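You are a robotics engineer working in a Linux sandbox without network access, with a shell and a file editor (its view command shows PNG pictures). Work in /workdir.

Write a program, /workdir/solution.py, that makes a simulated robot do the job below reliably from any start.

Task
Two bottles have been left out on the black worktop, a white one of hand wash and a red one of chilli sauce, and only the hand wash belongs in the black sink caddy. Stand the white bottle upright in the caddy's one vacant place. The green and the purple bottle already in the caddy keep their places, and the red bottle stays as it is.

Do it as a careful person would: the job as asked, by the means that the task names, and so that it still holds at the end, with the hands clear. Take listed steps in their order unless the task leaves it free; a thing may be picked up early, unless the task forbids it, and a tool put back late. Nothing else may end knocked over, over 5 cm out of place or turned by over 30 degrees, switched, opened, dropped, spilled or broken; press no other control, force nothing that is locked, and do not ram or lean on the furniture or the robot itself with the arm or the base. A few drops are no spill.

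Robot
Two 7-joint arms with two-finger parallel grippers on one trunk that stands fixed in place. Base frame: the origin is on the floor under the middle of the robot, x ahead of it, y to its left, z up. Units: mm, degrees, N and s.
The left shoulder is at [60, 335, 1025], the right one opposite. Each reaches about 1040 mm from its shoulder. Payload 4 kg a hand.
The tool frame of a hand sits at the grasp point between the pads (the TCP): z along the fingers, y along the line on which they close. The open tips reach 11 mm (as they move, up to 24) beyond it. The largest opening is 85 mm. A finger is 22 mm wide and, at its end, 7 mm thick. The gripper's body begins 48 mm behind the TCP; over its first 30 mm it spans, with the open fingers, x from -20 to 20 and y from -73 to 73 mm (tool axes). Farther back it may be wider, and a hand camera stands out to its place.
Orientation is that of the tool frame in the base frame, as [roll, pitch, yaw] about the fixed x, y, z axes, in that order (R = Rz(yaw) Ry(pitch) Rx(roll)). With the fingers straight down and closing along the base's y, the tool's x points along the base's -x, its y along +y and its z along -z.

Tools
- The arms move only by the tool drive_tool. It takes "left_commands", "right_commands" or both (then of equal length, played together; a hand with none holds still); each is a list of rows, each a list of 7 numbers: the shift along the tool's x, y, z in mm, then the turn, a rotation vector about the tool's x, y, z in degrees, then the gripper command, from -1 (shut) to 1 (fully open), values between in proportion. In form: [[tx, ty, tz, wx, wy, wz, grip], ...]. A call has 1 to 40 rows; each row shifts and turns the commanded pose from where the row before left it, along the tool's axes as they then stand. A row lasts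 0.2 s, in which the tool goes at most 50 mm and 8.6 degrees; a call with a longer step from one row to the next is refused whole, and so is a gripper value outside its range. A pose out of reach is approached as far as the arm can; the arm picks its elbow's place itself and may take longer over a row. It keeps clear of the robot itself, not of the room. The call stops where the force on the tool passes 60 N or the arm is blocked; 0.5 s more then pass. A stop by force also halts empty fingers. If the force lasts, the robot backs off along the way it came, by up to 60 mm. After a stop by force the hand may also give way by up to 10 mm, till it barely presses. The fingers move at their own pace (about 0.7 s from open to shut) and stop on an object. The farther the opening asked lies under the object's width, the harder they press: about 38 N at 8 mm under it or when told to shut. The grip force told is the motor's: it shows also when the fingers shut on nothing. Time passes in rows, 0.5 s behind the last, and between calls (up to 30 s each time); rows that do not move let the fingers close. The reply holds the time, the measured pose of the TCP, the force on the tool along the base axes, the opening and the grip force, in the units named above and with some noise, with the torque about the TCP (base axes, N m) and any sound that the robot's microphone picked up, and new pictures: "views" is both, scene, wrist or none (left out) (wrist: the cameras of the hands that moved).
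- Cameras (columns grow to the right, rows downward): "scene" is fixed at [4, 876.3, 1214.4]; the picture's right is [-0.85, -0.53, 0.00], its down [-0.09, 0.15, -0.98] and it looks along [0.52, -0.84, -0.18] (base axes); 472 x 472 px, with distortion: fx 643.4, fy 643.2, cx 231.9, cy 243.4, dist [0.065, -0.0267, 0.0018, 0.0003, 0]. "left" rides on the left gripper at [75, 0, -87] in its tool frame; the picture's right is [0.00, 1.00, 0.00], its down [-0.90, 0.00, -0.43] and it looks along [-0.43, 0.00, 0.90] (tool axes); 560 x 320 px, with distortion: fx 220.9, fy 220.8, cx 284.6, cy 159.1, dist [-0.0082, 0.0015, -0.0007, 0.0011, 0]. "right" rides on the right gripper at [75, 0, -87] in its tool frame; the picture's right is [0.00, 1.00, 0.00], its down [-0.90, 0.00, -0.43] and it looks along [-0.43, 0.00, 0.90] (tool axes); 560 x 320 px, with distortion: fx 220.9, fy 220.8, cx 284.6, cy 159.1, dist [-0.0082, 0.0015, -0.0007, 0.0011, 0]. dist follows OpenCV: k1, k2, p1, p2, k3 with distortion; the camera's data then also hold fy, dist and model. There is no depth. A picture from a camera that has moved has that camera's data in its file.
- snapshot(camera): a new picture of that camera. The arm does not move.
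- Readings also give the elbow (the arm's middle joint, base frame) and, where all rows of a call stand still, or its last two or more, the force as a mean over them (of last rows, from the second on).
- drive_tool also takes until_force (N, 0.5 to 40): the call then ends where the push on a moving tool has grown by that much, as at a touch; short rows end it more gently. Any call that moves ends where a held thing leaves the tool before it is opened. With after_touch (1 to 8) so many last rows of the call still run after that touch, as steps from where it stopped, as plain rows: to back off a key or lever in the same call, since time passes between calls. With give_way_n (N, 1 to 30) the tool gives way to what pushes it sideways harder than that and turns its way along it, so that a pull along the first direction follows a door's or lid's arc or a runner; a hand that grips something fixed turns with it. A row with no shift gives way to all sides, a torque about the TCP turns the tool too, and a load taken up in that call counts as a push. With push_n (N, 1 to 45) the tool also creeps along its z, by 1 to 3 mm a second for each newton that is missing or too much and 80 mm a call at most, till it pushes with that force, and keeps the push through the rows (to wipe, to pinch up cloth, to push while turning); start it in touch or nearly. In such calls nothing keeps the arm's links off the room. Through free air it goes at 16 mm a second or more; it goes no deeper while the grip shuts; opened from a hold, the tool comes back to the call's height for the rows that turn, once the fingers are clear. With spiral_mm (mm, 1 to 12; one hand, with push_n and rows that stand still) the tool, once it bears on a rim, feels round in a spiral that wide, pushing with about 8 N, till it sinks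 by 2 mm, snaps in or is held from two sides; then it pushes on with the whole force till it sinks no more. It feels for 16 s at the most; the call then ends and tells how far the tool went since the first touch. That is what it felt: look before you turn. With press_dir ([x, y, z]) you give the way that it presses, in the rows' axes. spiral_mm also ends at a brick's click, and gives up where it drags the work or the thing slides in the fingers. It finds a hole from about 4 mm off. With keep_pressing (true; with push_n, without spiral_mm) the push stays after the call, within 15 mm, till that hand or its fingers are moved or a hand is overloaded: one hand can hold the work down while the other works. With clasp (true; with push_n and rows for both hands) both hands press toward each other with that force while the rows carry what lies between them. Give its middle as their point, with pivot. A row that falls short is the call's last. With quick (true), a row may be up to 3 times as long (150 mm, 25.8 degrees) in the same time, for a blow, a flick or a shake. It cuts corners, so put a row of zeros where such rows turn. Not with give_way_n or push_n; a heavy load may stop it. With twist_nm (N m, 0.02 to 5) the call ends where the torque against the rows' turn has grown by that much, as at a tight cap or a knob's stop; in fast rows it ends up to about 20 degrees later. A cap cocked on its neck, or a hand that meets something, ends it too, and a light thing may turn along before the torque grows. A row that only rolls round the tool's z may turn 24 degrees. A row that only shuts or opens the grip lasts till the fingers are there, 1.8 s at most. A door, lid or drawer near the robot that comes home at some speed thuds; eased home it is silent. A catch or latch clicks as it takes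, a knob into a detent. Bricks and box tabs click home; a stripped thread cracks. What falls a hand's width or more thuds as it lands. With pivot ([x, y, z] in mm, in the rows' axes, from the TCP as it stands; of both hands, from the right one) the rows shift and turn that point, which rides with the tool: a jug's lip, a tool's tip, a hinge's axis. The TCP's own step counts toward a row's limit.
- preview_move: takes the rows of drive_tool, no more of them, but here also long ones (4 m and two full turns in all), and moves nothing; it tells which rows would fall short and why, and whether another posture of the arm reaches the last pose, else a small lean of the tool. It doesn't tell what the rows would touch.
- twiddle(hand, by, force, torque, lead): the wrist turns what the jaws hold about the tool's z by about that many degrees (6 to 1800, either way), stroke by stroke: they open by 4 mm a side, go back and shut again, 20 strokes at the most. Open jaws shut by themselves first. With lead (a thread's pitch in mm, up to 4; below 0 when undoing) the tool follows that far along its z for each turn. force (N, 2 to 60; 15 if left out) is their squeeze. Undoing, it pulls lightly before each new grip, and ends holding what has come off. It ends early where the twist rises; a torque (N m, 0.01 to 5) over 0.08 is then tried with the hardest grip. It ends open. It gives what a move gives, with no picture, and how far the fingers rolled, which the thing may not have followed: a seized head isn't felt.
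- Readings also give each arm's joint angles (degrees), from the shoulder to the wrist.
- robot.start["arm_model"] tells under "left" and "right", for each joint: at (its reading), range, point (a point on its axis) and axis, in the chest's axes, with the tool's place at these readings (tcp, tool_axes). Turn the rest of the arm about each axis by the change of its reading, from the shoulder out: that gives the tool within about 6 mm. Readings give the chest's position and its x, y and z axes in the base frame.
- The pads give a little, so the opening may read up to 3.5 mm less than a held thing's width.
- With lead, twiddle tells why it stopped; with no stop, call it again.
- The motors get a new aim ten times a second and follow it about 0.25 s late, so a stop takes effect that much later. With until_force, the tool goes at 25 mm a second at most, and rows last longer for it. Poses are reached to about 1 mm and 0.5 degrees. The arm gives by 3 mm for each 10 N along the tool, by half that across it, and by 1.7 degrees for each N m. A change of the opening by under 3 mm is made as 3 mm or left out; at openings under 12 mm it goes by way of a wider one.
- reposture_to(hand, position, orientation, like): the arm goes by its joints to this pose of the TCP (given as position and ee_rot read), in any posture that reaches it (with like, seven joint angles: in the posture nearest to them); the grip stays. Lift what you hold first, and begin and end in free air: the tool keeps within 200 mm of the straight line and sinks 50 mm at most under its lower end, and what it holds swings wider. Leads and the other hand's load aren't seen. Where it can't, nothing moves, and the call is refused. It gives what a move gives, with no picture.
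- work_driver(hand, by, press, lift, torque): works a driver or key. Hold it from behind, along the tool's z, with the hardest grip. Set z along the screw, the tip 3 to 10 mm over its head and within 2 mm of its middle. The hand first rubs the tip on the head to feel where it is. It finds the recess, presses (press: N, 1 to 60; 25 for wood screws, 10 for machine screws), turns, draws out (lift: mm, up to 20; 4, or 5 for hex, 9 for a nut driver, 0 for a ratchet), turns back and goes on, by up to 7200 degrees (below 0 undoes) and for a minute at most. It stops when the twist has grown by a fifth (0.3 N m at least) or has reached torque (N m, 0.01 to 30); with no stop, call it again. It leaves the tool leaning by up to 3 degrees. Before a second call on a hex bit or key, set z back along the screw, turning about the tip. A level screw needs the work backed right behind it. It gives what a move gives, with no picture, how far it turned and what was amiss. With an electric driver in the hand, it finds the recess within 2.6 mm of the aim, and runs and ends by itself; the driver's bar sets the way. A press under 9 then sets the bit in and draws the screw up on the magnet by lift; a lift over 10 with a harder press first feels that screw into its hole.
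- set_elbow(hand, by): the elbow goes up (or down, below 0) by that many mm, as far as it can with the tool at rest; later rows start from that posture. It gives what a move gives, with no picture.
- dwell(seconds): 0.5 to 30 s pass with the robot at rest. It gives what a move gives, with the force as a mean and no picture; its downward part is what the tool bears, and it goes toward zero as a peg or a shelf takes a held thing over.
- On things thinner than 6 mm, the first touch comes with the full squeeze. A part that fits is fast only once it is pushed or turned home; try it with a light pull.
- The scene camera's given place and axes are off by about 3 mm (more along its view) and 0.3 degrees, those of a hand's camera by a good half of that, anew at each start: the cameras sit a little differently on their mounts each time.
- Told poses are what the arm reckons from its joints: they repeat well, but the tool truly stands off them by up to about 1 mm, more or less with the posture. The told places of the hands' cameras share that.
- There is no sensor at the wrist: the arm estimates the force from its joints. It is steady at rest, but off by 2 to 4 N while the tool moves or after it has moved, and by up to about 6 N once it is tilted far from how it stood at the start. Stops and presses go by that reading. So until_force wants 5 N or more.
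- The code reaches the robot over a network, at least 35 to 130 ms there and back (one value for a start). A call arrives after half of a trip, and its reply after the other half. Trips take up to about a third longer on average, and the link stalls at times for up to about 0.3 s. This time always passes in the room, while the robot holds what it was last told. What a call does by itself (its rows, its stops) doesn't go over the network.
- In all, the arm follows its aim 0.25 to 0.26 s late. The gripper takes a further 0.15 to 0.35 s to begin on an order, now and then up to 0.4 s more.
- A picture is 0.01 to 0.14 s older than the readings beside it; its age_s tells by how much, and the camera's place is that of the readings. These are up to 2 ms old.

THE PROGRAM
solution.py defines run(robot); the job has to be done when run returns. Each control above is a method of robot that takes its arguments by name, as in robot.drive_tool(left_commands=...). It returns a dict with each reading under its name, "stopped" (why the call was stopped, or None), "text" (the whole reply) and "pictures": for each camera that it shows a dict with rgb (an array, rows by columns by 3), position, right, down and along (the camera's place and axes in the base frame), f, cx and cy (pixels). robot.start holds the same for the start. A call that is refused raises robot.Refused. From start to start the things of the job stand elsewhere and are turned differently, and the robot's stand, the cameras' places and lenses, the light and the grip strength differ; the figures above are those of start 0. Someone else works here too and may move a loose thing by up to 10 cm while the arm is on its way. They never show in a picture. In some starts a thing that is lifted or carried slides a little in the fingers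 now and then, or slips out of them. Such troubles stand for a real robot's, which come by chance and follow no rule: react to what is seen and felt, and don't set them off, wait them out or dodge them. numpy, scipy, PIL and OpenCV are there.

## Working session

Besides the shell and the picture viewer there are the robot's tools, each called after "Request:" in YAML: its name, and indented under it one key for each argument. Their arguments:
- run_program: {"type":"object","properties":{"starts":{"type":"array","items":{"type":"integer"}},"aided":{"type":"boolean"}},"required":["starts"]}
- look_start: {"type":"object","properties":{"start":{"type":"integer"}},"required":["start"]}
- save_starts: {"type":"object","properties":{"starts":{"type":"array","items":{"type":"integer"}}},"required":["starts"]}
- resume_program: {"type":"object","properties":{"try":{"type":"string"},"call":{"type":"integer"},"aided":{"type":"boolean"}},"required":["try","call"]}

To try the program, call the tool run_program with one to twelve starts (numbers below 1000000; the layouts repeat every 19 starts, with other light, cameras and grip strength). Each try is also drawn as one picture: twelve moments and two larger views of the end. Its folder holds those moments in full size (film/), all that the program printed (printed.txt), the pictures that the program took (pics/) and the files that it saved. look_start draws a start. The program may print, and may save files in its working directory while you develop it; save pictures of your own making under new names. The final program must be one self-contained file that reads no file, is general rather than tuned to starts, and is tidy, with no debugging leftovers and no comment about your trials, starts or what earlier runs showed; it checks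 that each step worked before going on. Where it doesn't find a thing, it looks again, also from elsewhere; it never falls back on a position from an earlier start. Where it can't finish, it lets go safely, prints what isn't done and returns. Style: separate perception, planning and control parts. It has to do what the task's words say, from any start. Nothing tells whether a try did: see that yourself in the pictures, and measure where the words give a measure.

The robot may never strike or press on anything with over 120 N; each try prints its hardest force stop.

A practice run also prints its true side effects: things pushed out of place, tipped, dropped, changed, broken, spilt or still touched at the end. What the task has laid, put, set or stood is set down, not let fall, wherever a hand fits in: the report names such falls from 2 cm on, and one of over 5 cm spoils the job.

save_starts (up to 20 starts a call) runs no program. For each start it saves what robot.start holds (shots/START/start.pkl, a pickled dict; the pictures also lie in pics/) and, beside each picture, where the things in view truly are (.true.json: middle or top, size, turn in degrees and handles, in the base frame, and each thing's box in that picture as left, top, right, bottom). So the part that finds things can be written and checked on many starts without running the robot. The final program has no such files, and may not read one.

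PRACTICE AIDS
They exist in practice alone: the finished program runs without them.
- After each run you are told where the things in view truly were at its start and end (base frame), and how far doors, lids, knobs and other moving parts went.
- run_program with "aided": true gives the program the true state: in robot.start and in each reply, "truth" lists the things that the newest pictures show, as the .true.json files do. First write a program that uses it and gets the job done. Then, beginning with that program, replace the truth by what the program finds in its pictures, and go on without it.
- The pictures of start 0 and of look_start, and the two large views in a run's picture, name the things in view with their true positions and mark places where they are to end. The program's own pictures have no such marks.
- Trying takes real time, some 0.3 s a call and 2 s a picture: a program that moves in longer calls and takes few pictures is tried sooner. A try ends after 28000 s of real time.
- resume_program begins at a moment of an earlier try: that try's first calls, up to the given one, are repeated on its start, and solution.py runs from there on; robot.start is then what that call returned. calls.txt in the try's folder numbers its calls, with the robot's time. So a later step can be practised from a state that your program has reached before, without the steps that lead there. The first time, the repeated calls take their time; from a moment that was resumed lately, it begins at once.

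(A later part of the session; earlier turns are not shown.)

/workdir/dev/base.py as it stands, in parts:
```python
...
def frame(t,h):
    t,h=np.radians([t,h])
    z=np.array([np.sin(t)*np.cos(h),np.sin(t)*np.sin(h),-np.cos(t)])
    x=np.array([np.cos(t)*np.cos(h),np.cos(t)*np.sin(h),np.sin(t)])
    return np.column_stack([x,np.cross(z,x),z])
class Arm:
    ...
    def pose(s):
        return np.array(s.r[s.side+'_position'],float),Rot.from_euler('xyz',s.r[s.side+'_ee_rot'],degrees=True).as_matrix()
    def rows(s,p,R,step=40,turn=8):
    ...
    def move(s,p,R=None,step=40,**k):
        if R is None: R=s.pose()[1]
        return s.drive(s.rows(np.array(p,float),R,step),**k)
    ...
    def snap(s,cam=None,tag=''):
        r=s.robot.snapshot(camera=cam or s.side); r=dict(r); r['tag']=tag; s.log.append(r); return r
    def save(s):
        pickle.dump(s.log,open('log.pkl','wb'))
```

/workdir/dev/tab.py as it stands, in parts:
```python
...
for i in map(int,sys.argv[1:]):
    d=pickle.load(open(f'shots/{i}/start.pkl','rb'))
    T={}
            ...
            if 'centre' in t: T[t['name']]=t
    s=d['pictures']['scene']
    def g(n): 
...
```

```bash
cd /workdir; cat > dev/cal.py <<'E'
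import pickle,numpy as np,cv2,json,glob
def proj(p,X):
    R=np.array([p['right'],p['down'],p['along']]); c=(np.asarray(X,float)-p['position'])@R.T
    x,y=c[...,0]/c[...,2],c[...,1]/c[...,2]; k1,k2,p1,p2,k3=p['dist']; r=x*x+y*y; g=1+k1*r+k2*r*r
    return np.stack([p['f']*(x*g+2*p1*x*y+p2*(r+2*x*x))+p['cx'],p['fy']*(y*g+p1*(r+2*y*y)+2*p2*x*y)+p['cy']],-1)
def rect(p,c,R=60,z0=810,z1=1150,s=3):
    d=np.array(c[:2])-p['position'][:2]; d/=np.linalg.norm(d); u=np.array([d[1],-d[0],0])
    U,Z=np.meshgrid(np.arange(-R,R,1/s),np.arange(z1,z0,-1/s))
    X=np.array([c[0],c[1],0])+U[...,None]*u+Z[...,None]*np.array([0,0,1.])
    m=proj(p,X).astype('f4'); im=cv2.remap(p['rgb'][...,::-1].copy(),m[...,0],m[...,1],cv2.INTER_CUBIC)
    for z in range(820,z1,20):
        cv2.line(im,(0,int((z1-z)*s)),(12,int((z1-z)*s)),(0,255,255),1); cv2.putText(im,str(z),(14,int((z1-z)*s)+4),0,0.4,(0,255,255),1)
    for x in range(-40,41,10): cv2.line(im,(int((x+R)*s),0),(int((x+R)*s),im.shape[0]),(255,0,0) if x else (0,0,255),1) if x in(-40,-20,0,20,40) else None
    return im
if __name__=='__main__':
    S=lambda i:pickle.load(open(f'shots/{i}/start.pkl','rb'))['pictures']['scene']
    ims=[rect(S(6),(679,-47)),rect(S(6),(728,-215)),rect(S(6),(814,-215)),rect(S(15),(546,219)),rect(S(5),(618,5))]
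    cv2.imwrite('dev/g.png',np.hstack(ims))
E
python3 dev/cal.py
python3 - <<'E'
import pickle,numpy as np,cv2,sys
sys.path.insert(0,'/workdir/dev')
from cal import proj
ims=[]
for s in (3,8,13):
    log=pickle.load(open(f'/workdir/runs/006_start{s}/log.pkl','rb'))
    for r in log:
        if r['tag'] in('caddy','caddy2'):
            p=r['pictures']['left']; im=p['rgb'][...,::-1]
            im=(np.clip(im/110.,0,1)**0.8*255).astype('u1')
            ims.append(im)
cv2.imwrite('/workdir/dev/z.png',np.vstack([np.hstack(ims[0::2]),np.hstack(ims[1::2])]))
E
```

```text
(no output)
```

View /workdir/dev/g.png

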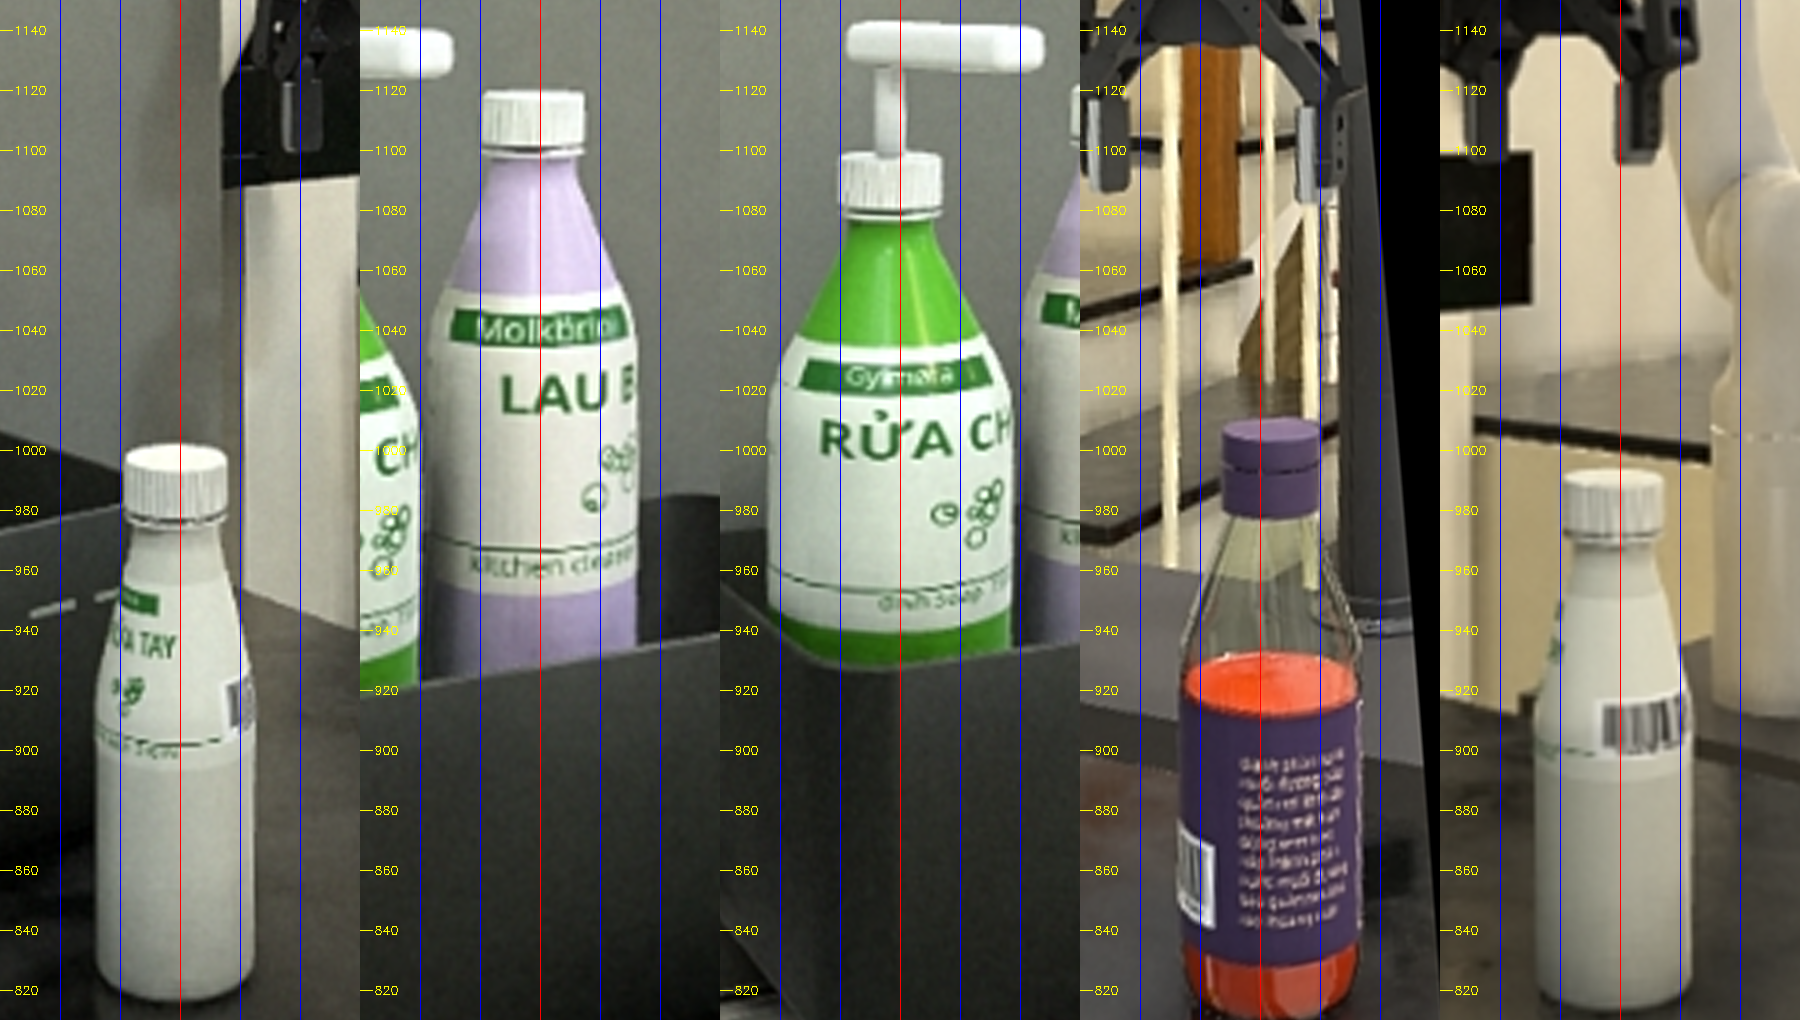

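View /workdir/dev/z.png

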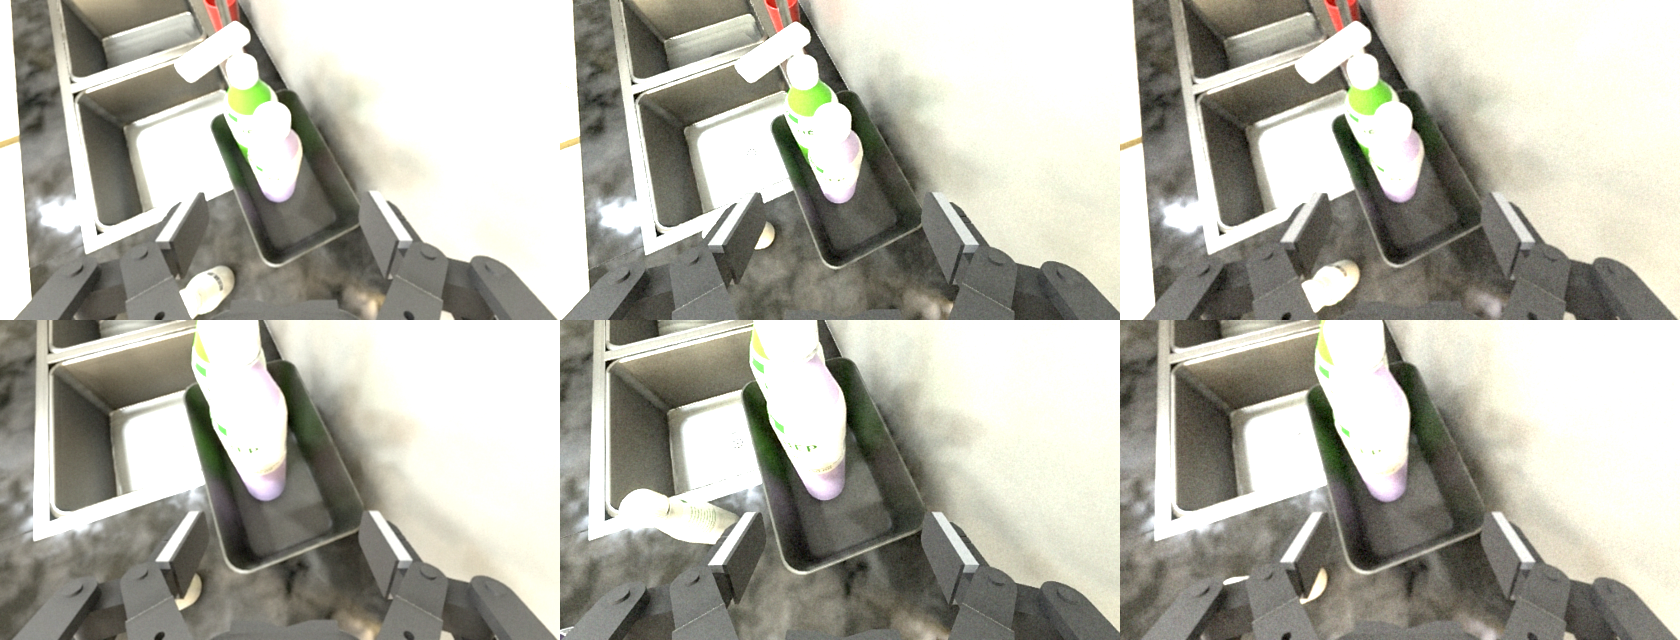

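```bash
cd /workdir; mkdir -p src; cat > src/a_models.py <<'E'
"""Stand the white hand wash bottle in the vacant place of the sink caddy.

The left hand takes the bottle by its cap, leaning so that its camera rides on
top. The right hand stays back and lends its camera as a second viewpoint.
Units are mm, degrees and N, in the robot's base frame.
"""
from dataclasses import dataclass, replace
from functools import cached_property, lru_cache
from itertools import islice, product

import cv2
import numpy as np
from scipy.optimize import least_squares
from scipy.spatial.transform import Rotation

# ======================================================================
# Models: poses, the things on the worktop and the hand
# ======================================================================

UP = np.array([0.0, 0.0, 1.0])
WORKTOP_Z = 820.0
CADDY_FLOOR_Z = WORKTOP_Z + 4.0
CADDY_RIM_Z = WORKTOP_Z + 125.0
CADDY_HALF_SIZE = np.array([135.0, 85.0])  # at the rim, outside
CADDY_CORNER = 26.0
CADDY_TAPER = 11.0  # how far the walls draw in toward the floor
CADDY_WALL = 4.0

SHOULDER = np.array([60.0, 335.0, 1025.0])
UPPER_ARM, FOREARM, WRIST_TO_TCP = 421.0, 314.0, 309.0
FULL_GAP = 85.0


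def norm(vectors):
    return np.linalg.norm(vectors, axis=-1)


def unit(vectors):
    return vectors / np.maximum(norm(vectors), 1e-9)[..., None]


def angle_between(a, b):
    return np.degrees(np.arccos(np.clip(a @ b, -1.0, 1.0)))


def direction(tilt, heading):
    """Unit vector that leans from straight up by tilt toward heading."""
    tilt, heading = np.radians(tilt), np.radians(heading)
    return np.array([np.sin(tilt) * np.cos(heading), np.sin(tilt) * np.sin(heading), np.cos(tilt)])


def spokes(axis, count):
    """Unit vectors spread evenly round an axis, the first as near to straight down as can be."""
    first = unit(np.cross(axis, np.cross(axis, UP + [1e-4, 0.0, 0.0])))
    angles = np.linspace(0.0, 2 * np.pi, count, endpoint=False)[:, None]
    return np.cos(angles) * first + np.sin(angles) * np.cross(axis, first)


def turn_onto(a, b):
    """Smallest rotation that takes the direction a to b."""
    return Rotation.align_vectors(b, a)[0].as_matrix()


@dataclass(frozen=True)
class Pose:
    """Place of a TCP and its tool axes (the columns of axes)."""
    position: np.ndarray
    axes: np.ndarray

    @staticmethod
    def leaning(position, tilt, heading):
        """Fingers tilted from straight down toward heading, with the camera on top."""
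        x, z = direction(90 - tilt, heading), direction(180 - tilt, heading)
        return Pose(np.array(position, float), np.column_stack([x, np.cross(z, x), z]))

    def shifted(self, shift):
        return Pose(self.position + shift, self.axes)

    def backed(self, distance):
        return self.shifted(-distance * self.axes[:, 2])

    def at_height(self, z):
        return self.shifted((z - self.position[2]) * UP)

    def turn_to(self, other):
        """Rotation vector in degrees, about the tool's own axes."""
        return Rotation.from_matrix(self.axes.T @ other.axes).as_rotvec(degrees=True)

    def steps_to(self, other, shift, turn):
        """Poses on the straight way to other, at most shift and turn apart."""
        way, swing = other.position - self.position, self.turn_to(other)
        count = max(1, int(np.ceil(max(norm(way) / shift, norm(swing) / turn))))
        shares = np.arange(1, count + 1)[:, None] / count
        turns = Rotation.from_rotvec(shares * swing, degrees=True).as_matrix()
        return [Pose(self.position + share * way, self.axes @ part) for share, part in zip(shares, turns)]


@dataclass(frozen=True)
class Shape:
    """A kind of bottle: its colour, the heights at which that shows, and its
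    body and cap as convex outlines of (height, radius)."""
    colour: str
    marks: tuple
    body: tuple
    cap: tuple

    @property
    def height(self):
        return self.cap[-1][0]

    def radius(self, heights):
        return np.interp(heights, *np.transpose(self.body + self.cap))


HAND_WASH = Shape("white", (12, 40, 70, 100, 130, 160),
                  ((0, 23), (5, 26), (85, 26), (98, 24.8), (112, 22), (132, 17.5), (148, 14.3)),
                  ((149, 16.6), (170, 16.6)))
CLEANER = Shape("lilac", (30, 70, 105, 228, 236, 244),
                ((0, 30), (6, 34), (200, 34), (216, 32.5), (226, 30), (246, 22), (263, 15)),
                ((264, 17), (285, 17)))
DISH_SOAP = Shape("green", (30, 65, 95, 208, 216, 224),
                  ((0, 36), (6, 40), (172, 40), (188, 38.5), (204, 34), (223, 25), (243, 15)),
                  ((244, 17), (265, 17)))
CHILLI_SAUCE = Shape("red", (100,),
                     ((0, 25), (6, 29), (110, 29), (125, 26), (154, 14)),
                     ((155, 17), (186, 17)))
PUMP_SWEEP = Shape("white", (), ((0, 62),), ((22, 62),))  # the room that the soap's spout may take
PUMP_HEIGHT = 292.0


@dataclass(frozen=True)
class Bottle:
    shape: Shape
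    foot: np.ndarray
    axis: np.ndarray

    @property
    def tilt(self):
        return angle_between(self.axis, UP)

    @property
    def middle(self):
        return self.at(self.shape.height / 2)

    def at(self, height):
        return self.foot + np.multiply.outer(height, self.axis)

    def offset_from(self, other):
        """How far foot or top lie from those of other, whichever is more."""
        ends = np.array([0.0, self.shape.height])
        return norm(self.at(ends) - other.at(ends)).max()

    def carried(self, start, end):
        """Where it comes to be when the hand that holds it goes from start to end."""
        turn = end.axes @ start.axes.T
        return Bottle(self.shape, end.position + turn @ (self.foot - start.position), turn @ self.axis)

    def hulls(self):
        """Surface points of the body and of the cap."""
        ring = spokes(self.axis, 32)
        return [np.vstack([self.at(height) + radius * ring for height, radius in part])
                for part in (self.shape.body, self.shape.cap)]

    def spheres(self):
        heights = np.linspace(20.0, self.shape.height - 12.0, 8)
        return self.at(heights), self.shape.radius(heights) + 1.0

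    def distance(self, points):
        """Distance of points from its surface, below zero inside."""
        height = (points - self.foot) @ self.axis
        beside = norm(points - self.at(height)) - self.shape.radius(height)
        beyond = np.maximum(-height, height - self.shape.height)
        return box_distance(beside, beyond)


def box_distance(a, b):
    """Signed distance from a corner, given the signed distances from its two faces."""
    return np.hypot(np.maximum(a, 0), np.maximum(b, 0)) + np.minimum(np.maximum(a, b), 0)


@dataclass(frozen=True)
class Caddy:
    centre: np.ndarray  # x, y
    yaw: float

    @property
    def axes(self):
        """Rows: along its length, and across it away from the kitchen wall."""
        along = direction(90, self.yaw)[:2]
        across = np.array([-along[1], along[0]])
        return np.array([along, across * np.sign(across @ (SHOULDER[:2] - self.centre))])

    def local(self, points):
        return (points[..., :2] - self.centre) @ self.axes.T

    def outside(self, points):
        """Level distance from the middle of its walls, below zero within them."""
        depth = np.clip((CADDY_RIM_Z - points[..., 2]) / (CADDY_RIM_Z - WORKTOP_Z), 0, 1)
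        past = np.abs(self.local(points)) - (CADDY_HALF_SIZE - CADDY_CORNER)
        return box_distance(past[..., 0], past[..., 1]) - CADDY_CORNER + CADDY_WALL / 2 + CADDY_TAPER * depth

    def distance(self, points):
        return box_distance(np.abs(self.outside(points)) - CADDY_WALL / 2, points[..., 2] - CADDY_RIM_Z)

    def rim(self):
        """Points along the middle of the rim."""
        inner = CADDY_HALF_SIZE - CADDY_CORNER
        angles = np.linspace(0, np.pi / 2, 6)
        arc = inner + (CADDY_CORNER - CADDY_WALL / 2) * np.column_stack([np.cos(angles), np.sin(angles)])
        end = np.linspace([arc[0, 0], 3.0], arc[0], 10, endpoint=False)
        side = np.linspace([5.0, arc[-1, 1]], arc[-1], 11, endpoint=False)
        quarter = np.vstack([end, arc, side])
        flat = np.vstack([quarter * signs for signs in product((1, -1), repeat=2)]) @ self.axes + self.centre
        return np.column_stack([flat, np.full(len(flat), CADDY_RIM_Z)])


@dataclass(frozen=True)
class Room:
    """All that has to stay as it is."""
    caddy: Caddy
    cleaner: Bottle
    soap: Bottle
    sauce: Bottle

    def bottle_distance(self, points):
        pump = Bottle(PUMP_SWEEP, self.soap.at(PUMP_HEIGHT), UP)
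        return np.min([thing.distance(points) for thing in (self.cleaner, self.soap, self.sauce, pump)], axis=0)

    def distance(self, points):
        """Distance from the bottles, the caddy and the wall that it stands against."""
        wall = self.caddy.local(points)[..., 1] + CADDY_HALF_SIZE[1] + 5.0
        return np.min([self.bottle_distance(points), self.caddy.distance(points), wall], axis=0)

    def floor_under(self, points):
        return np.where(self.caddy.outside(points) < 0, CADDY_FLOOR_Z, WORKTOP_Z)


@lru_cache(maxsize=None)
def hand_spheres(gap):
    """Centres (tool frame) and radii of spheres that fill a hand up to its wrist joint."""
    half, tip = gap / 2, 24.0 - 13.0 * (gap / FULL_GAP) ** 2
    rows = []
    for side in (1, -1):
        rows += [(x, side * (half + 4), tip - back, 5) for x in (-7, 0, 7) for back in (4, 12, 20, 28, 36)]
        rows += [(x, side * (half + 12), tip - 44, 11) for x in (-5, 5)]
        rows += [(x, side * (half + 18), tip - 60, 14) for x in (-6, 6)]
        rows += [(x, side * (half / 2 + 13), (tip - 120) / 2, 13) for x in (-7, 7)]
        rows += [(0, side * (half / 2 + 32), -76, 20), (0, side * 28, -72, 20), (0, side * 10, -68, 20)]
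        rows += [(54, side * 26, -162, 22)]
    rows += [(0, 0, -102, 40), (0, 0, -130, 43), (80, 0, -98, 25), (55, 0, -112, 18), (54, 0, -162, 22)]
    rows += [(0, 0, z, 48) for z in np.linspace(-160, -WRIST_TO_TCP, 6)]
    table = np.array(rows, float)
    return table[:, :3], table[:, 3]


def arm_spheres(pose, gap):
    """Spheres of a hand in the base frame."""
    centres, radii = hand_spheres(round(gap))
    return centres @ pose.axes.T + pose.position, radii


E
cat > src/b_perception.py <<'E'
# ======================================================================
# Perception: pictures in, places of things out
# ======================================================================

SEARCH_X = (330.0, 1020.0)  # the part of the worktop within the arm's reach
SEARCH_Y = (-330.0, 380.0)


class View:
    """One picture with its camera; what the robot's hands cover is masked out."""

    def __init__(self, picture, hands):
        self.position = np.array(picture["position"], float)
        self.axes = np.array([picture["right"], picture["down"], picture["along"]], float)
        self.focal = np.array([picture["f"], picture.get("fy", picture["f"])], float)
        self.centre = np.array([picture["cx"], picture["cy"]], float)
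        self.dist = np.array(picture.get("dist", np.zeros(5)), float)
        self.rgb = np.array(picture["rgb"], np.float32)
        self.covered = self._cover(hands)

    def _cover(self, hands):
        height, width = self.rgb.shape[:2]
        pixels = np.dstack(np.meshgrid(np.arange(0, width, 2), np.arange(0, height, 2))) + 0.5
        rays = unit(np.dstack([(pixels - self.centre) / self.focal, np.ones(pixels.shape[:2])])) @ self.axes
        covered = np.zeros(pixels.shape[:2], bool)
        for centres, radii in hands:
            for offset, radius in zip(centres - self.position, radii + 1.0):
                if norm(offset) > radius + 18.0:  # nearer spheres are the camera's own mount
                    covered |= rays @ offset > np.sqrt(offset @ offset - radius ** 2)
        return cv2.resize(covered.astype(np.uint8), (width, height), interpolation=cv2.INTER_NEAREST) > 0

    def _masked(self, image):
        return np.where(self.covered, np.nan, image).astype(np.float32)

    @cached_property
    def balanced(self):
        """The picture without its colour cast, scaled so that white things come out near 1."""
        smooth = cv2.GaussianBlur(self.rgb, (0, 0), 0.7)
        pixels = smooth[~self.covered]
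        low, high = pixels.min(axis=1), pixels.max(axis=1)
        greys = pixels[(low > 50) & (high < 240) & (low > 0.7 * high)]
        cast = np.median(greys / greys.mean(axis=1, keepdims=True), axis=0) if len(greys) > 200 else 1.0
        return smooth / cast / np.clip(np.percentile(low, 99), 150, 250)

    @cached_property
    def brightness(self):
        return self._masked(self.balanced.mean(axis=2))

    @cached_property
    def colours(self):
        """For each colour, how much each pixel looks like it, from 0 to 1."""
        red, green, blue = np.moveaxis(self.balanced, 2, 0)
        top, low = self.balanced.max(axis=2) + 0.02, self.balanced.min(axis=2)
        maps = {"white": ramp(low, 0.25, 0.6) * ramp(low / top, 0.6, 0.8),
                "lilac": ramp((0.4 * red + 0.6 * blue - green) / top, 0.05, 0.11) * ramp(top, 0.25, 0.4),
                "green": ramp((green - np.maximum(red, blue)) / top, 0.12, 0.3) * ramp(top, 0.12, 0.25),
                "red": ramp((red - np.maximum(green, blue)) / top, 0.35, 0.55) * ramp(top, 0.2, 0.4)}
        return {name: self._masked(cv2.GaussianBlur(image, (0, 0), 1.0)) for name, image in maps.items()}

    @cached_property
    def ridges(self):
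        """Thin, faint light lines on a dark ground, such as the caddy's rim, from 0 to 1."""
        grey = cv2.GaussianBlur(self.balanced.mean(axis=2), (0, 0), 0.7)
        lines = cv2.morphologyEx(grey, cv2.MORPH_TOPHAT, cv2.getStructuringElement(cv2.MORPH_ELLIPSE, (7, 7)))
        return self._masked(cv2.GaussianBlur(ramp(lines, 0.01, 0.06) * ramp(grey, 0.6, 0.45), (0, 0), 0.8))

    def project(self, points):
        """Pixels of points; those far outside the field of view are sent off the picture."""
        local = (points - self.position) @ self.axes.T
        depth = np.maximum(local[..., 2], 1.0)
        x, y = np.clip(local[..., 0] / depth, -3, 3), np.clip(local[..., 1] / depth, -3, 3)
        k1, k2, p1, p2, k3 = self.dist
        r2 = np.minimum(x * x + y * y, 3.0)
        gain = 1 + r2 * (k1 + r2 * (k2 + r2 * k3))
        bent = np.stack([x * gain + 2 * p1 * x * y + p2 * (r2 + 2 * x * x),
                         y * gain + 2 * p2 * x * y + p1 * (r2 + 2 * y * y)], axis=-1)
        return bent * self.focal + self.centre


def ramp(values, zero, one):
    return np.clip((values - zero) / (one - zero), 0.0, 1.0)


def sample(image, pixels):
    """Image values at pixels; NaN outside the picture and under the hands."""
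    flat = pixels.reshape(-1, 2).astype(np.float32)
    padded = np.zeros((len(flat) // 1024 + 1, 1024, 2), np.float32)
    padded.reshape(-1, 2)[:len(flat)] = flat
    values = cv2.remap(image, padded, None, cv2.INTER_LINEAR, borderMode=cv2.BORDER_CONSTANT, borderValue=np.nan)
    return values.ravel()[:len(flat)].reshape(pixels.shape[:-1])


def hidden(points, view, caddy, bottles):
    """Which points the caddy's walls or the given bottles hide from a view."""
    sight = unit(view.position - points)[:, None]
    rays = points[:, None] + sight * np.arange(2.0, 330.0, 6.0)[:, None]
    found = np.zeros(len(points), bool)
    for bottle in bottles:
        found |= bottle.distance(rays).min(axis=1) < 2.0
    if caddy is not None:
        outside = np.where(rays[..., 2] < CADDY_RIM_Z + 4.0, caddy.outside(rays), np.nan)
        found |= (outside > -4.0).any(axis=1) & (outside < 4.0).any(axis=1)
    return found


def colour_match(shape, feet, axes, view):
    """For each trial pose, by how much the bottle's colour shows more within its outline
    than just outside it (-1 to 1; what the view doesn't show counts as 0)."""
    heights = np.array(shape.marks, float)
    radii = shape.radius(heights)[:, None]
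    centres = feet[:, None] + axes[:, None] * heights[:, None]
    sight = unit(centres.mean(axis=1) - view.position)
    side = unit(np.cross(axes, sight))[:, None]
    lengthwise = np.cross(sight, side[:, 0])[:, None]
    slant = np.abs((axes * sight).sum(axis=1))[:, None, None]
    inner = [centres + share * radii * side for share in (-0.65, 0.0, 0.65)]
    outer = [centres + sign * (radii + 7.0) * side for sign in (-1, 1)]
    ends = (0.0, shape.height) if len(heights) > 1 else (heights[0], heights[0])
    for sign, height in zip((-1, 1), ends):
        reach = sign * (slant * shape.radius(height) + 7.0)
        outer += [(feet + height * axes)[:, None] + reach * lengthwise + share * side for share in (-8, 8)]
    means = [np.nan_to_num(sample(view.colours[shape.colour], view.project(np.hstack(points))), nan=0.5).mean(axis=1)
             for points in (inner, outer)]
    return means[0] - means[1]


def likely_poses(shape, feet, axes, views, count):
    """The best matching of the trial poses, well apart from each other, with their scores."""
    centres = feet + axes * np.median(shape.marks)
    shown = sum(sample(view.colours[shape.colour], view.project(centres)) > 0.2 for view in views)
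    feet, axes = feet[shown > 0], axes[shown > 0]
    scores = sum(colour_match(shape, feet, axes, view) for view in views) if len(feet) else np.zeros(0)
    found = []
    while len(found) < count and len(scores) and scores.max() > 0:
        best = scores.argmax()
        found.append((Bottle(shape, feet[best], axes[best]), scores[best]))
        apart = np.maximum(norm(feet - feet[best]), norm(feet - feet[best] + shape.height * (axes - axes[best])))
        scores = np.where(apart < 25.0, 0.0, scores)
    return found


def grid(x_range, y_range, step):
    xs, ys = (np.arange(low, high + step / 2, step) for low, high in (x_range, y_range))
    return np.dstack(np.meshgrid(xs, ys)).reshape(-1, 2)


def standing(places, z):
    """Feet and axes of upright trial poses."""
    return np.column_stack([places, np.broadcast_to(z, len(places))]), np.tile(UP, (len(places), 1))


def outline(bottle, view):
    """Surface points that form the bottle's outline in a view, with outward normals in the picture."""
    parts = []
    for points in bottle.hulls():
        pixels = view.project(points).astype(np.float32)
        order = cv2.convexHull(pixels, returnPoints=False).ravel()
        parts.append((points[order], pixels[order]))
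    all_points, all_normals = [np.zeros((0, 3))], [np.zeros((0, 2))]
    for (points, pixels), (_, other) in zip(parts, parts[::-1]):
        edges = np.roll(pixels, -1, axis=0) - pixels
        run = np.concatenate([[0.0], np.cumsum(norm(edges))])
        stops = np.arange(0.0, run[-1], max(3.0, run[-1] / 70))
        index = np.searchsorted(run, stops, side="right") - 1
        share = ((stops - run[index]) / (run[index + 1] - run[index]))[:, None]
        keep = np.array([cv2.pointPolygonTest(other, tuple(map(float, pixel)), True) < -0.5
                         for pixel in pixels[index] + share * edges[index]], bool)
        all_points.append((points[index] + share * (np.roll(points, -1, axis=0) - points)[index])[keep])
        all_normals.append((unit(edges[index])[:, ::-1] * [1, -1])[keep])
    return np.vstack(all_points), np.vstack(all_normals)


def edges_near(bottle, view, reach, caddy, others):
    """For the outline points in sight: the points, their normals, how many pixels farther out
    the best step from light to dark lies, and whether that step is a clear one."""
    points, normals = outline(bottle, view)
    offsets = np.arange(-reach - 1.0, reach + 1.1, 0.5)
    levels = sample(view.brightness, view.project(points)[:, None] + normals[:, None] * offsets[:, None])
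    seen = ~np.isnan(levels).any(axis=1) & ~hidden(points, view, caddy, others)
    steps = (levels[:, :-4] - levels[:, 4:])[seen]
    offsets = offsets[2:-2]
    best = (steps * (1 - 0.3 * (offsets / reach) ** 2)).argmax(axis=1)
    clear = (steps.max(axis=1, initial=0.0) > 0.05) & (best > 0) & (best < len(offsets) - 1)
    around = np.clip(best[:, None] + [-1, 0, 1], 0, len(offsets) - 1)
    before, peak, after = np.take_along_axis(steps, around, axis=1).T
    fine = np.clip(0.5 * (before - after) / np.minimum(before - 2 * peak + after, -1e-6), -1, 1)
    return points[seen], normals[seen], offsets[best] + 0.5 * fine, clear


def fit_outline(guess, views, caddy, others, slack):
    """Fit a bottle's outline to the edges in the views. slack is how far (mm, degrees) its
    height and its tilt may be expected to differ from the guess."""
    sideways = spokes(guess.axis, 4)[:2]
    spread = np.array([20.0, 20.0, slack[0], slack[1], slack[1]])

    def posed(change):
        axis = unit(guess.axis + np.radians(change[3:]) @ sideways)
        return Bottle(guess.shape, guess.middle + change[:3] - axis * guess.shape.height / 2, axis)

    change = np.zeros(5)
    for reach in (7.0, 5.0, 3.0, 3.0):
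        bottle, matches = posed(change), []
        for view in views:
            points, normals, offsets, clear = edges_near(bottle, view, reach, caddy, others)
            goals = (view.project(points) * normals).sum(axis=1) + offsets
            matches.append((view, points[clear] - bottle.middle, normals[clear], goals[clear]))

        def misfit(trial):
            moved = posed(trial)
            turn = turn_onto(bottle.axis, moved.axis)
            errors = np.concatenate([(view.project(moved.middle + arms @ turn.T) * normals).sum(axis=1) - goals
                                     for view, arms, normals, goals in matches])
            softened = errors / np.sqrt(1 + (4 * errors / reach) ** 2)
            return np.concatenate([softened, 2.0 * trial / spread])

        change = least_squares(misfit, change, x_scale=spread, max_nfev=6).x
    return posed(change)


def outline_support(bottle, views, caddy, others):
    """For each view that shows enough of the bottle: the share of its outline that has an edge."""
    shares = []
    for view in views:
        _, _, offsets, clear = edges_near(bottle, view, 3.5, caddy, others)
        if len(offsets) >= 14:
            shares.append(np.mean(clear & (np.abs(offsets) < 1.6)))
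    return np.array(shares)


def find_standing(shape, views, floor_z):
    """An upright bottle found by its colour, or None."""
    coarse = likely_poses(shape, *standing(grid(SEARCH_X, SEARCH_Y, 7.0), floor_z), views, 1)
    if not coarse or coarse[0][1] < 0.5:
        return None
    near = grid((-8, 8), (-8, 8), 2.0) + coarse[0][0].foot[:2]
    return likely_poses(shape, *standing(near, floor_z), views, 1)[0][0]


def find_caddy_bottles(views):
    """The purple and the green bottle, or None."""
    rough = [find_standing(shape, views, CADDY_FLOOR_Z) for shape in (CLEANER, DISH_SOAP)]
    if any(bottle is None for bottle in rough):
        return None
    fitted = [fit_outline(bottle, views, None, [other], (0.5, 0.1)) for bottle, other in zip(rough, rough[::-1])]
    return fitted if 65.0 < norm(fitted[0].foot - fitted[1].foot) < 200.0 else None


def find_caddy(views, cleaner, soap):
    """The caddy round the two bottles, found by its rim, or None."""
    row = soap.foot - cleaner.foot
    best = Caddy((soap.foot + cleaner.foot)[:2] / 2, np.degrees(np.arctan2(row[1], row[0])))
    score = 0.0
    for spans, step, yaws in (((60, 36), 3.0, np.arange(-12, 12.1, 1.5)), ((4, 4), 0.5, np.arange(-1.5, 1.6, 0.5))):
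        shifts = grid((-spans[0], spans[0]), (-spans[1], spans[1]), step) @ best.axes
        trials = []
        for yaw in best.yaw + yaws:
            rim = Caddy(best.centre, yaw).rim()
            rims = rim + np.pad(shifts, ((0, 0), (0, 1)))[:, None]
            values = np.hstack([sample(view.ridges, view.project(rims[:, ~hidden(rim, view, None, [cleaner, soap])]))
                                for view in views])
            scores = np.nansum(values, axis=1) / np.maximum((~np.isnan(values)).sum(axis=1), 100)
            trials.append((scores.max(), Caddy(best.centre + shifts[scores.argmax()], yaw)))
        score, best = max(trials, key=lambda trial: trial[0])
    holds_both = all(best.outside(bottle.foot) < -bottle.shape.radius(50.0) + 6.0 for bottle in (cleaner, soap))
    return best if holds_both and score > 0.25 else None


def resting_poses(places, directions, room):
    """Feet and axes of hand wash bottles that have their middles over the places and rest on the floor there."""
    floor = room.floor_under(standing(places, CADDY_FLOOR_Z)[0])
    feet, axes = [], []
    for axis in directions:
        middles = standing(places, floor + HAND_WASH.height / 2 * axis[2] + HAND_WASH.radius(50.0) * norm(axis[:2]))[0]
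        free = room.distance(middles) > 12.0
        feet.append(middles[free] - HAND_WASH.height / 2 * axis)
        axes.append(np.tile(axis, (free.sum(), 1)))
    return np.vstack(feet), np.vstack(axes)


def confirm(guess, views, room, slack):
    """The hand wash bottle fitted from a guess and how well the views bear it out (0 if they don't)."""
    others = [room.cleaner, room.soap, room.sauce]
    bottle = fit_outline(guess, views, room.caddy, others, slack)
    shares = outline_support(bottle, views, room.caddy, others)
    centres, radii = bottle.spheres()
    fits_in = (room.distance(centres) - radii).min() > -10.0
    if not fits_in or len(shares) == 0 or shares.max() < 0.7 or shares.mean() < 0.55:
        return bottle, 0.0
    return bottle, shares.sum()


def find_hand_wash(views, room):
    """The white bottle, whether it stands, lies or leans, or None."""
    lying = [direction(90, heading) for heading in range(0, 360, 10)]
    leaning = [direction(tilt, heading) for tilt in (12, 25, 38, 52, 66) for heading in np.arange(0, 360, 600 / tilt)]
    for directions, step, slack in (([UP], 5.0, (3.0, 3.0)), (lying, 9.0, (3.0, 3.0)), (leaning, 10.0, (10.0, 15.0))):
        trials = resting_poses(grid(SEARCH_X, SEARCH_Y, step), directions, room)
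        results = [confirm(guess, views, room, slack) for guess, _ in likely_poses(HAND_WASH, *trials, views, 4)]
        bottle, support = max(results, key=lambda result: result[1], default=(None, 0.0))
        if support > 1.3:
            return bottle
    return None


def find_held(expected, views, room):
    """The bottle in the fingers, which may have slid down or swung from the expected pose, or None."""
    top = expected.at(HAND_WASH.height)
    axes = [unit(expected.axis + share * spoke) for share in (0.0, 0.08, 0.17, 0.3) for spoke in spokes(expected.axis, 8)]
    trials = [(top - (HAND_WASH.height + slide) * axis, axis) for axis in axes for slide in range(0, 36, 5)]
    guesses = likely_poses(HAND_WASH, *map(np.array, zip(*trials)), views, 1)
    if not guesses:
        return None
    bottle, support = confirm(guesses[0][0], views, room, (10.0, 5.0))
    return bottle if support > 0 else None


E
cat > dev/off.py <<'E'
import sys,pickle,numpy as np,cv2,time,glob
src=''.join(open(f).read() for f in sorted(glob.glob('/workdir/src/*.py')))
exec(compile(src,'sol','exec'))
def pose_from_cam(p):
    A=np.array([p['right'],p['down'],p['along']]).T
    T=np.array([[0,1,0],[-.9031,0,-.4295],[-.4295,0,.9031]]).T
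    R=A@T.T
    return Pose(np.array(p['position'])-R@[75,0,-87],R)
def tr(r,name):
    for t in r['truth']:
        if t['name']==name and 'centre' in t: return np.array(t['centre'])
def draw(view,bottles=(),caddy=None,sc=1,gain=1):
    im=np.clip(view.rgb[...,::-1]*gain,0,255).astype('u1').copy()
    im[view.covered]=im[view.covered]*0.7+np.array([70,0,0])
    im=cv2.resize(im,None,fx=sc,fy=sc,interpolation=cv2.INTER_CUBIC)
    for b in bottles:
        if b is None: continue
        P,N=outline(b,view)
        for u in view.project(P): cv2.circle(im,tuple(int(x) for x in np.round((u+.5)*sc-.5)),0 if sc<2 else 1,(0,0,255),-1)
    if caddy is not None:
        for u in view.project(caddy.rim()): cv2.circle(im,tuple(int(x) for x in np.round((u+.5)*sc-.5)),0 if sc<2 else 1,(0,255,255),-1)
    return im
def tile(ims,cols,out='/workdir/dev/g.png'):
    ims=list(ims)
    while len(ims)%cols: ims.append(np.zeros_like(ims[0]))
    cv2.imwrite(out,np.vstack([np.hstack(ims[j:j+cols]) for j in range(0,len(ims),cols)]))
E
cat > dev/t1.py <<'E'
exec(open('/workdir/dev/off.py').read())
np.set_printoptions(precision=1,suppress=True)
for d in sorted(glob.glob('runs/00[56]_start*')):
    if d.endswith('18'): continue
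    log=pickle.load(open(d+'/log.pkl','rb'))
    rs=[r for r in log if r['tag'] in('survey','caddy','hover')]
    V=[View(r['pictures']['left'],[arm_spheres(pose_from_cam(r['pictures']['left']),85)]) for r in rs]
    t=time.time()
    pg=find_caddy_bottles(V[:2]); red=find_standing(CHILLI_SAUCE,V,820.)
    P=tr(rs[0],'kitchen cleaner bottle')
    if pg is None: print(d,'no pg'); continue
    c=find_caddy(V[:2],*pg)
    Rt=next((tr(r,'chilli sauce bottle') for r in log if tr(r,'chilli sauce bottle') is not None))
    if red is None: print('no red'); red=Bottle(CHILLI_SAUCE,Rt-[0,0,87],UP)
    if c is None: print(d,'no caddy',pg[0].foot-P); continue
    room=Room(c,*pg,red); t1=time.time()
    w=find_hand_wash(V,room)
    print(d[5:],'P',(pg[0].foot-P)[:2],'G',(pg[1].foot-P)[:2]-[86,0],'C',c.centre-P[:2]-[3,-10],round(c.yaw,1),'R',(red.foot-Rt)[:2],'W',w and (w.middle-tr(rs[0],'hand wash bottle'),round(w.tilt,1),outline_support(w,V,c,[*pg,red])),round(t1-t,1),round(time.time()-t1,1))
    if d.endswith('006_start17'): tile([draw(v,[*pg,red,w],c,sc=1.5,gain=1.3) for v in V],2)
E
python3 dev/t1.py
```

```text
runs/005_start0 no pg
005_start1 P [2. 2.] G [1.7 1.9] C [3.9 2.5] -0.0 R [11.  2.] W (array([ 3.5, -0.4, -1. ]), np.float64(0.3), array([1., 1., 1.])) 0.4 0.3
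005_start2 P [-0.5  1.2] G [-3.4  1.6] C [0.1 2.7] 0.3 R [ 6. -8.] W (array([-0.3,  0.3, -0.7]), np.float64(0.3), array([1., 1., 1.])) 0.5 0.3
runs/005_start3 no pg
005_start4 P [1.3 1.9] G [-1.2  2.6] C [0.6 3.9] -0.0 R [  3. -16.] W (array([ 1.7,  1.5, -1. ]), np.float64(0.2), array([1., 1., 1.])) 0.5 0.3
no red
005_start5 P [4.8 2.8] G [-0.3  4.1] C [5.4 4.8] 0.9 R [0. 0.] W (array([ 4.2,  1.4, -1.7]), np.float64(0.4), array([1. , 0.9, 1. ])) 0.5 0.3
005_start6 P [-0.5  2.7] G [-0.8  2.5] C [0.8 3.2] 0.3 R [ 0. -7.] W (array([ 0.3,  0.8, -1.1]), np.float64(0.1), array([1., 1., 1.])) 0.5 0.3
005_start7 P [-0.7  0. ] G [-1.6 -0.3] C [0.3 0.5] 0.3 R [ 5. -1.] W (array([ 0.7, -1. , -0.4]), np.float64(0.2), array([1., 1., 1.])) 0.5 0.3
006_start1 P [ 4.2 -0.5] G [ 5.2 -0.3] C [4.2 1.5] 0.6 R [15.  4.] W (array([ 3.5, -0.4, -0.5]), np.float64(0.3), array([1., 1., 1.])) 0.5 0.3
no red
006_start10 P [-2.4  0.7] G [-2.8  0.7] C [-1.6  1.7] -0.0 R [0. 0.] W (array([-1.7,  0.5,  0.6]), np.float64(0.2), array([1., 1., 1.])) 0.5 0.3
006_start11 P [2.4 0.8] G [1.4 0.9] C [3.4 1.3] 0.1 R [  2. -15.] W (array([ 3. , -0.1, -0.3]), np.float64(0.2), array([0.8, 1. ])) 0.5 0.3
006_start12 P [ 0.5 -0.2] G [-0.4 -0.2] C [1.1 0.3] -0.1 R [  6. -17.] W (array([ 1.4, -1. , -0.2]), np.float64(0.4), array([1., 1., 1.])) 0.5 0.3
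006_start13 P [-0.7 -0.9] G [-1.6 -1.1] C [ 0.8 -0.4] 0.3 R [ 12. -21.] W (array([ 0.8, -1.6,  0.3]), np.float64(0.2), array([1., 1., 1.])) 0.4 0.3
no red
006_start14 P [-1.2 -1.2] G [-2.  -1.3] C [-0.6 -0.7] -0.0 R [0. 0.] W (array([-0.6, -1.7, -0. ]), np.float64(0.3), array([1., 1.])) 0.5 0.3
no red
006_start15 P [0.9 1.7] G [-0.1  1.2] C [2.4 2.1] -0.3 R [0. 0.] W (array([ 2.1,  1. , -0.4]), np.float64(0.3), array([1., 1., 1.])) 0.5 0.3
006_start17 P [ 0.3 -1.1] G [ 0.5 -1. ] C [ 0.9 -0.1] 0.5 R [ 5. -4.] W (array([ 1.2, -0.3,  1.1]), np.float64(0.1), array([1., 1.])) 0.4 0.3
006_start3 P [1.5 2.1] G [-0.1  1.8] C [2.1 3.1] 0.3 R [  9. -17.] W (array([1.7, 1.3, 0.1]), np.float64(0.1), array([1., 1., 1.])) 0.5 0.3
no red
006_start8 P [0.2 1.4] G [0.4 1.3] C [-0.2  2.4] 0.4 R [0. 0.] W (array([ 0.8,  2.1, -0.6]), np.float64(0.4), array([1. , 0.8, 1. ])) 0.6 0.4
006_start9 P [ 1.4 -1.8] G [ 1.5 -1.7] C [ 1.4 -0.8] 0.1 R [ 10. -26.] W (array([ 1.4, -2. ,  0.4]), np.float64(0.2), array([1., 1.])) 0.4 0.3
```

View /workdir/dev/g.png

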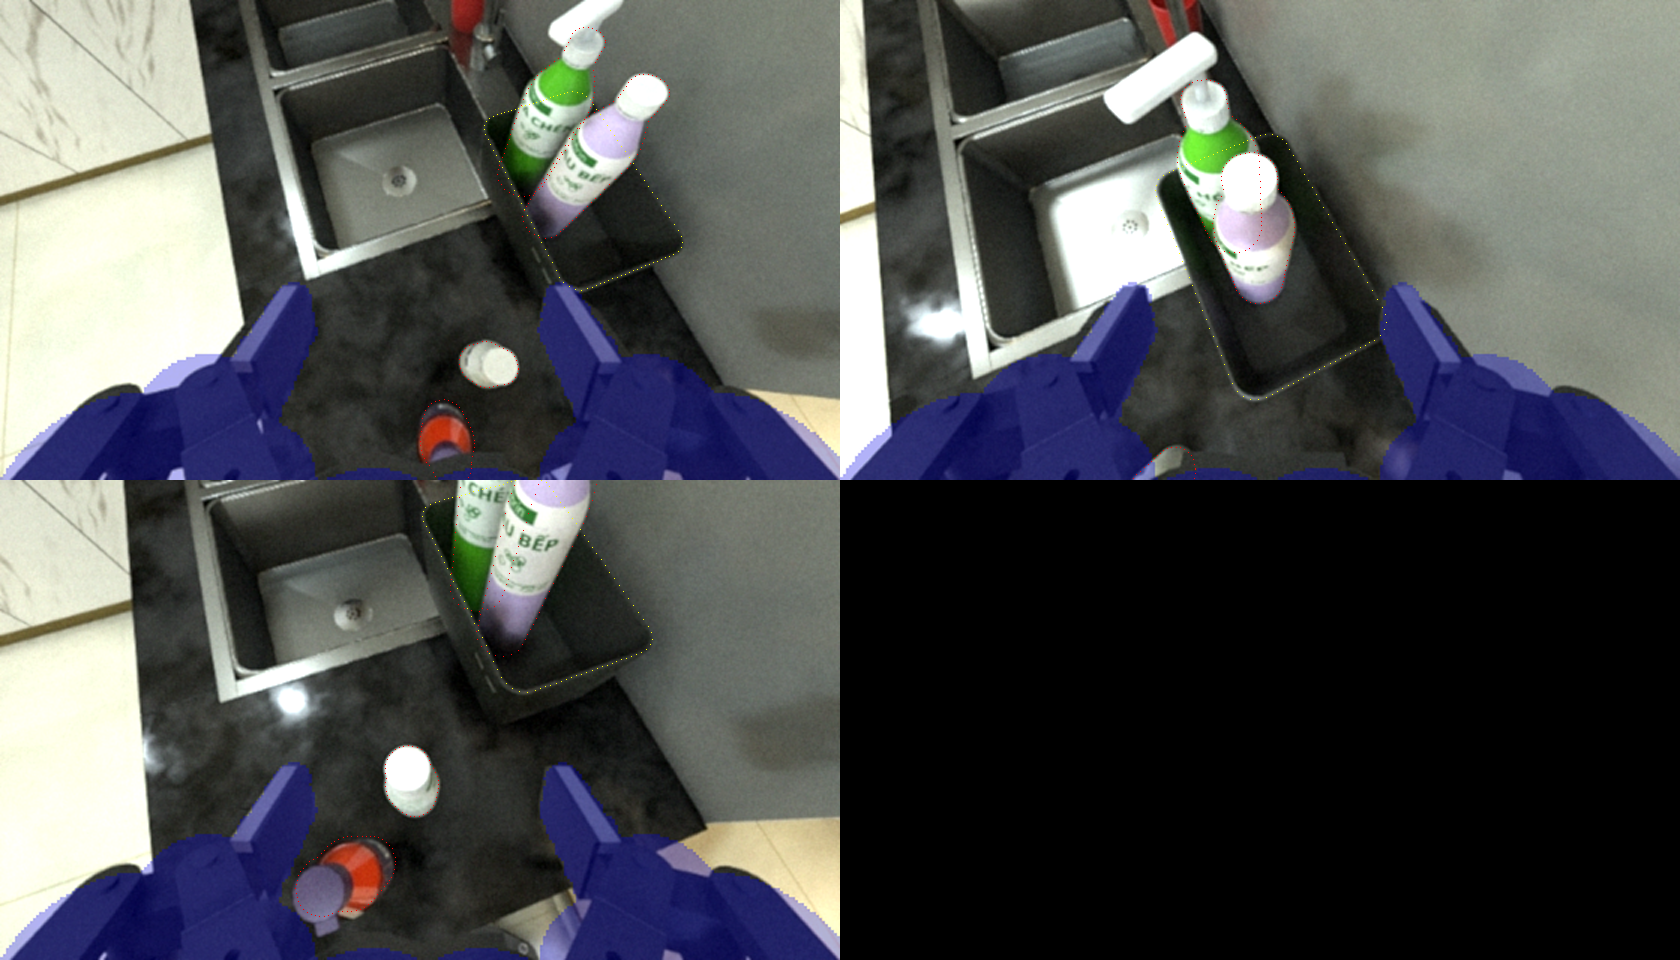

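```bash
cd /workdir; cat dev/base.py > solution.py; cat >> solution.py <<'E'
def run(robot):
    L=Arm(robot,'left'); R=Arm(robot,'right')
    import io,contextlib
    with contextlib.redirect_stdout(io.StringIO()) as buf:
        R.move([310,-190,1170])
        R.move([310,-190,1170],frame(40,35)@np.diag([-1,-1,1]))
        p,_=L.pose(); L.move([p[0],p[1],1220])
        F=frame(45,-10)
        L.r=robot.reposture_to(hand='left',position=[420,150,1230],orientation=Rot.from_matrix(F).as_euler('xyz',degrees=True).tolist(),like=[30,-10,0,100,15,45,-30])
        print(L.r['time'],L.r['left_joint angles'],L.r['left_elbow'],L.r['stopped'])
        L.snap(tag='l1'); L.snap('right',tag='r')
        L.move([560,40,1230],frame(55,-25)); r=L.snap(tag='l2')
        P=[t for t in r['truth'] if t['name'].startswith('kitchen')][0]['centre']
        L.move([P[0]-130,P[1]+25,1185],frame(50,-25)); L.snap(tag='l3'); L.snap('right',tag='r')
        L.move([560,40,1230],frame(55,-25))
        for rows in ([[0,0,50,0,0,0,1],[0,-100,0,0,0,0,1]],[[0,0,50,0,0,0,1],[0,0,900,0,0,0,1]],[[0,0,0,0,0,-175,1],[0,0,0,0,0,-90,1]]):
            print(robot.preview_move(left_commands=rows))
    import re
    open('moves.txt','w').write(re.sub(r"'truth': \[.*\]",'',buf.getvalue()))
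    L.save()
E
```

```text
(no output)
```

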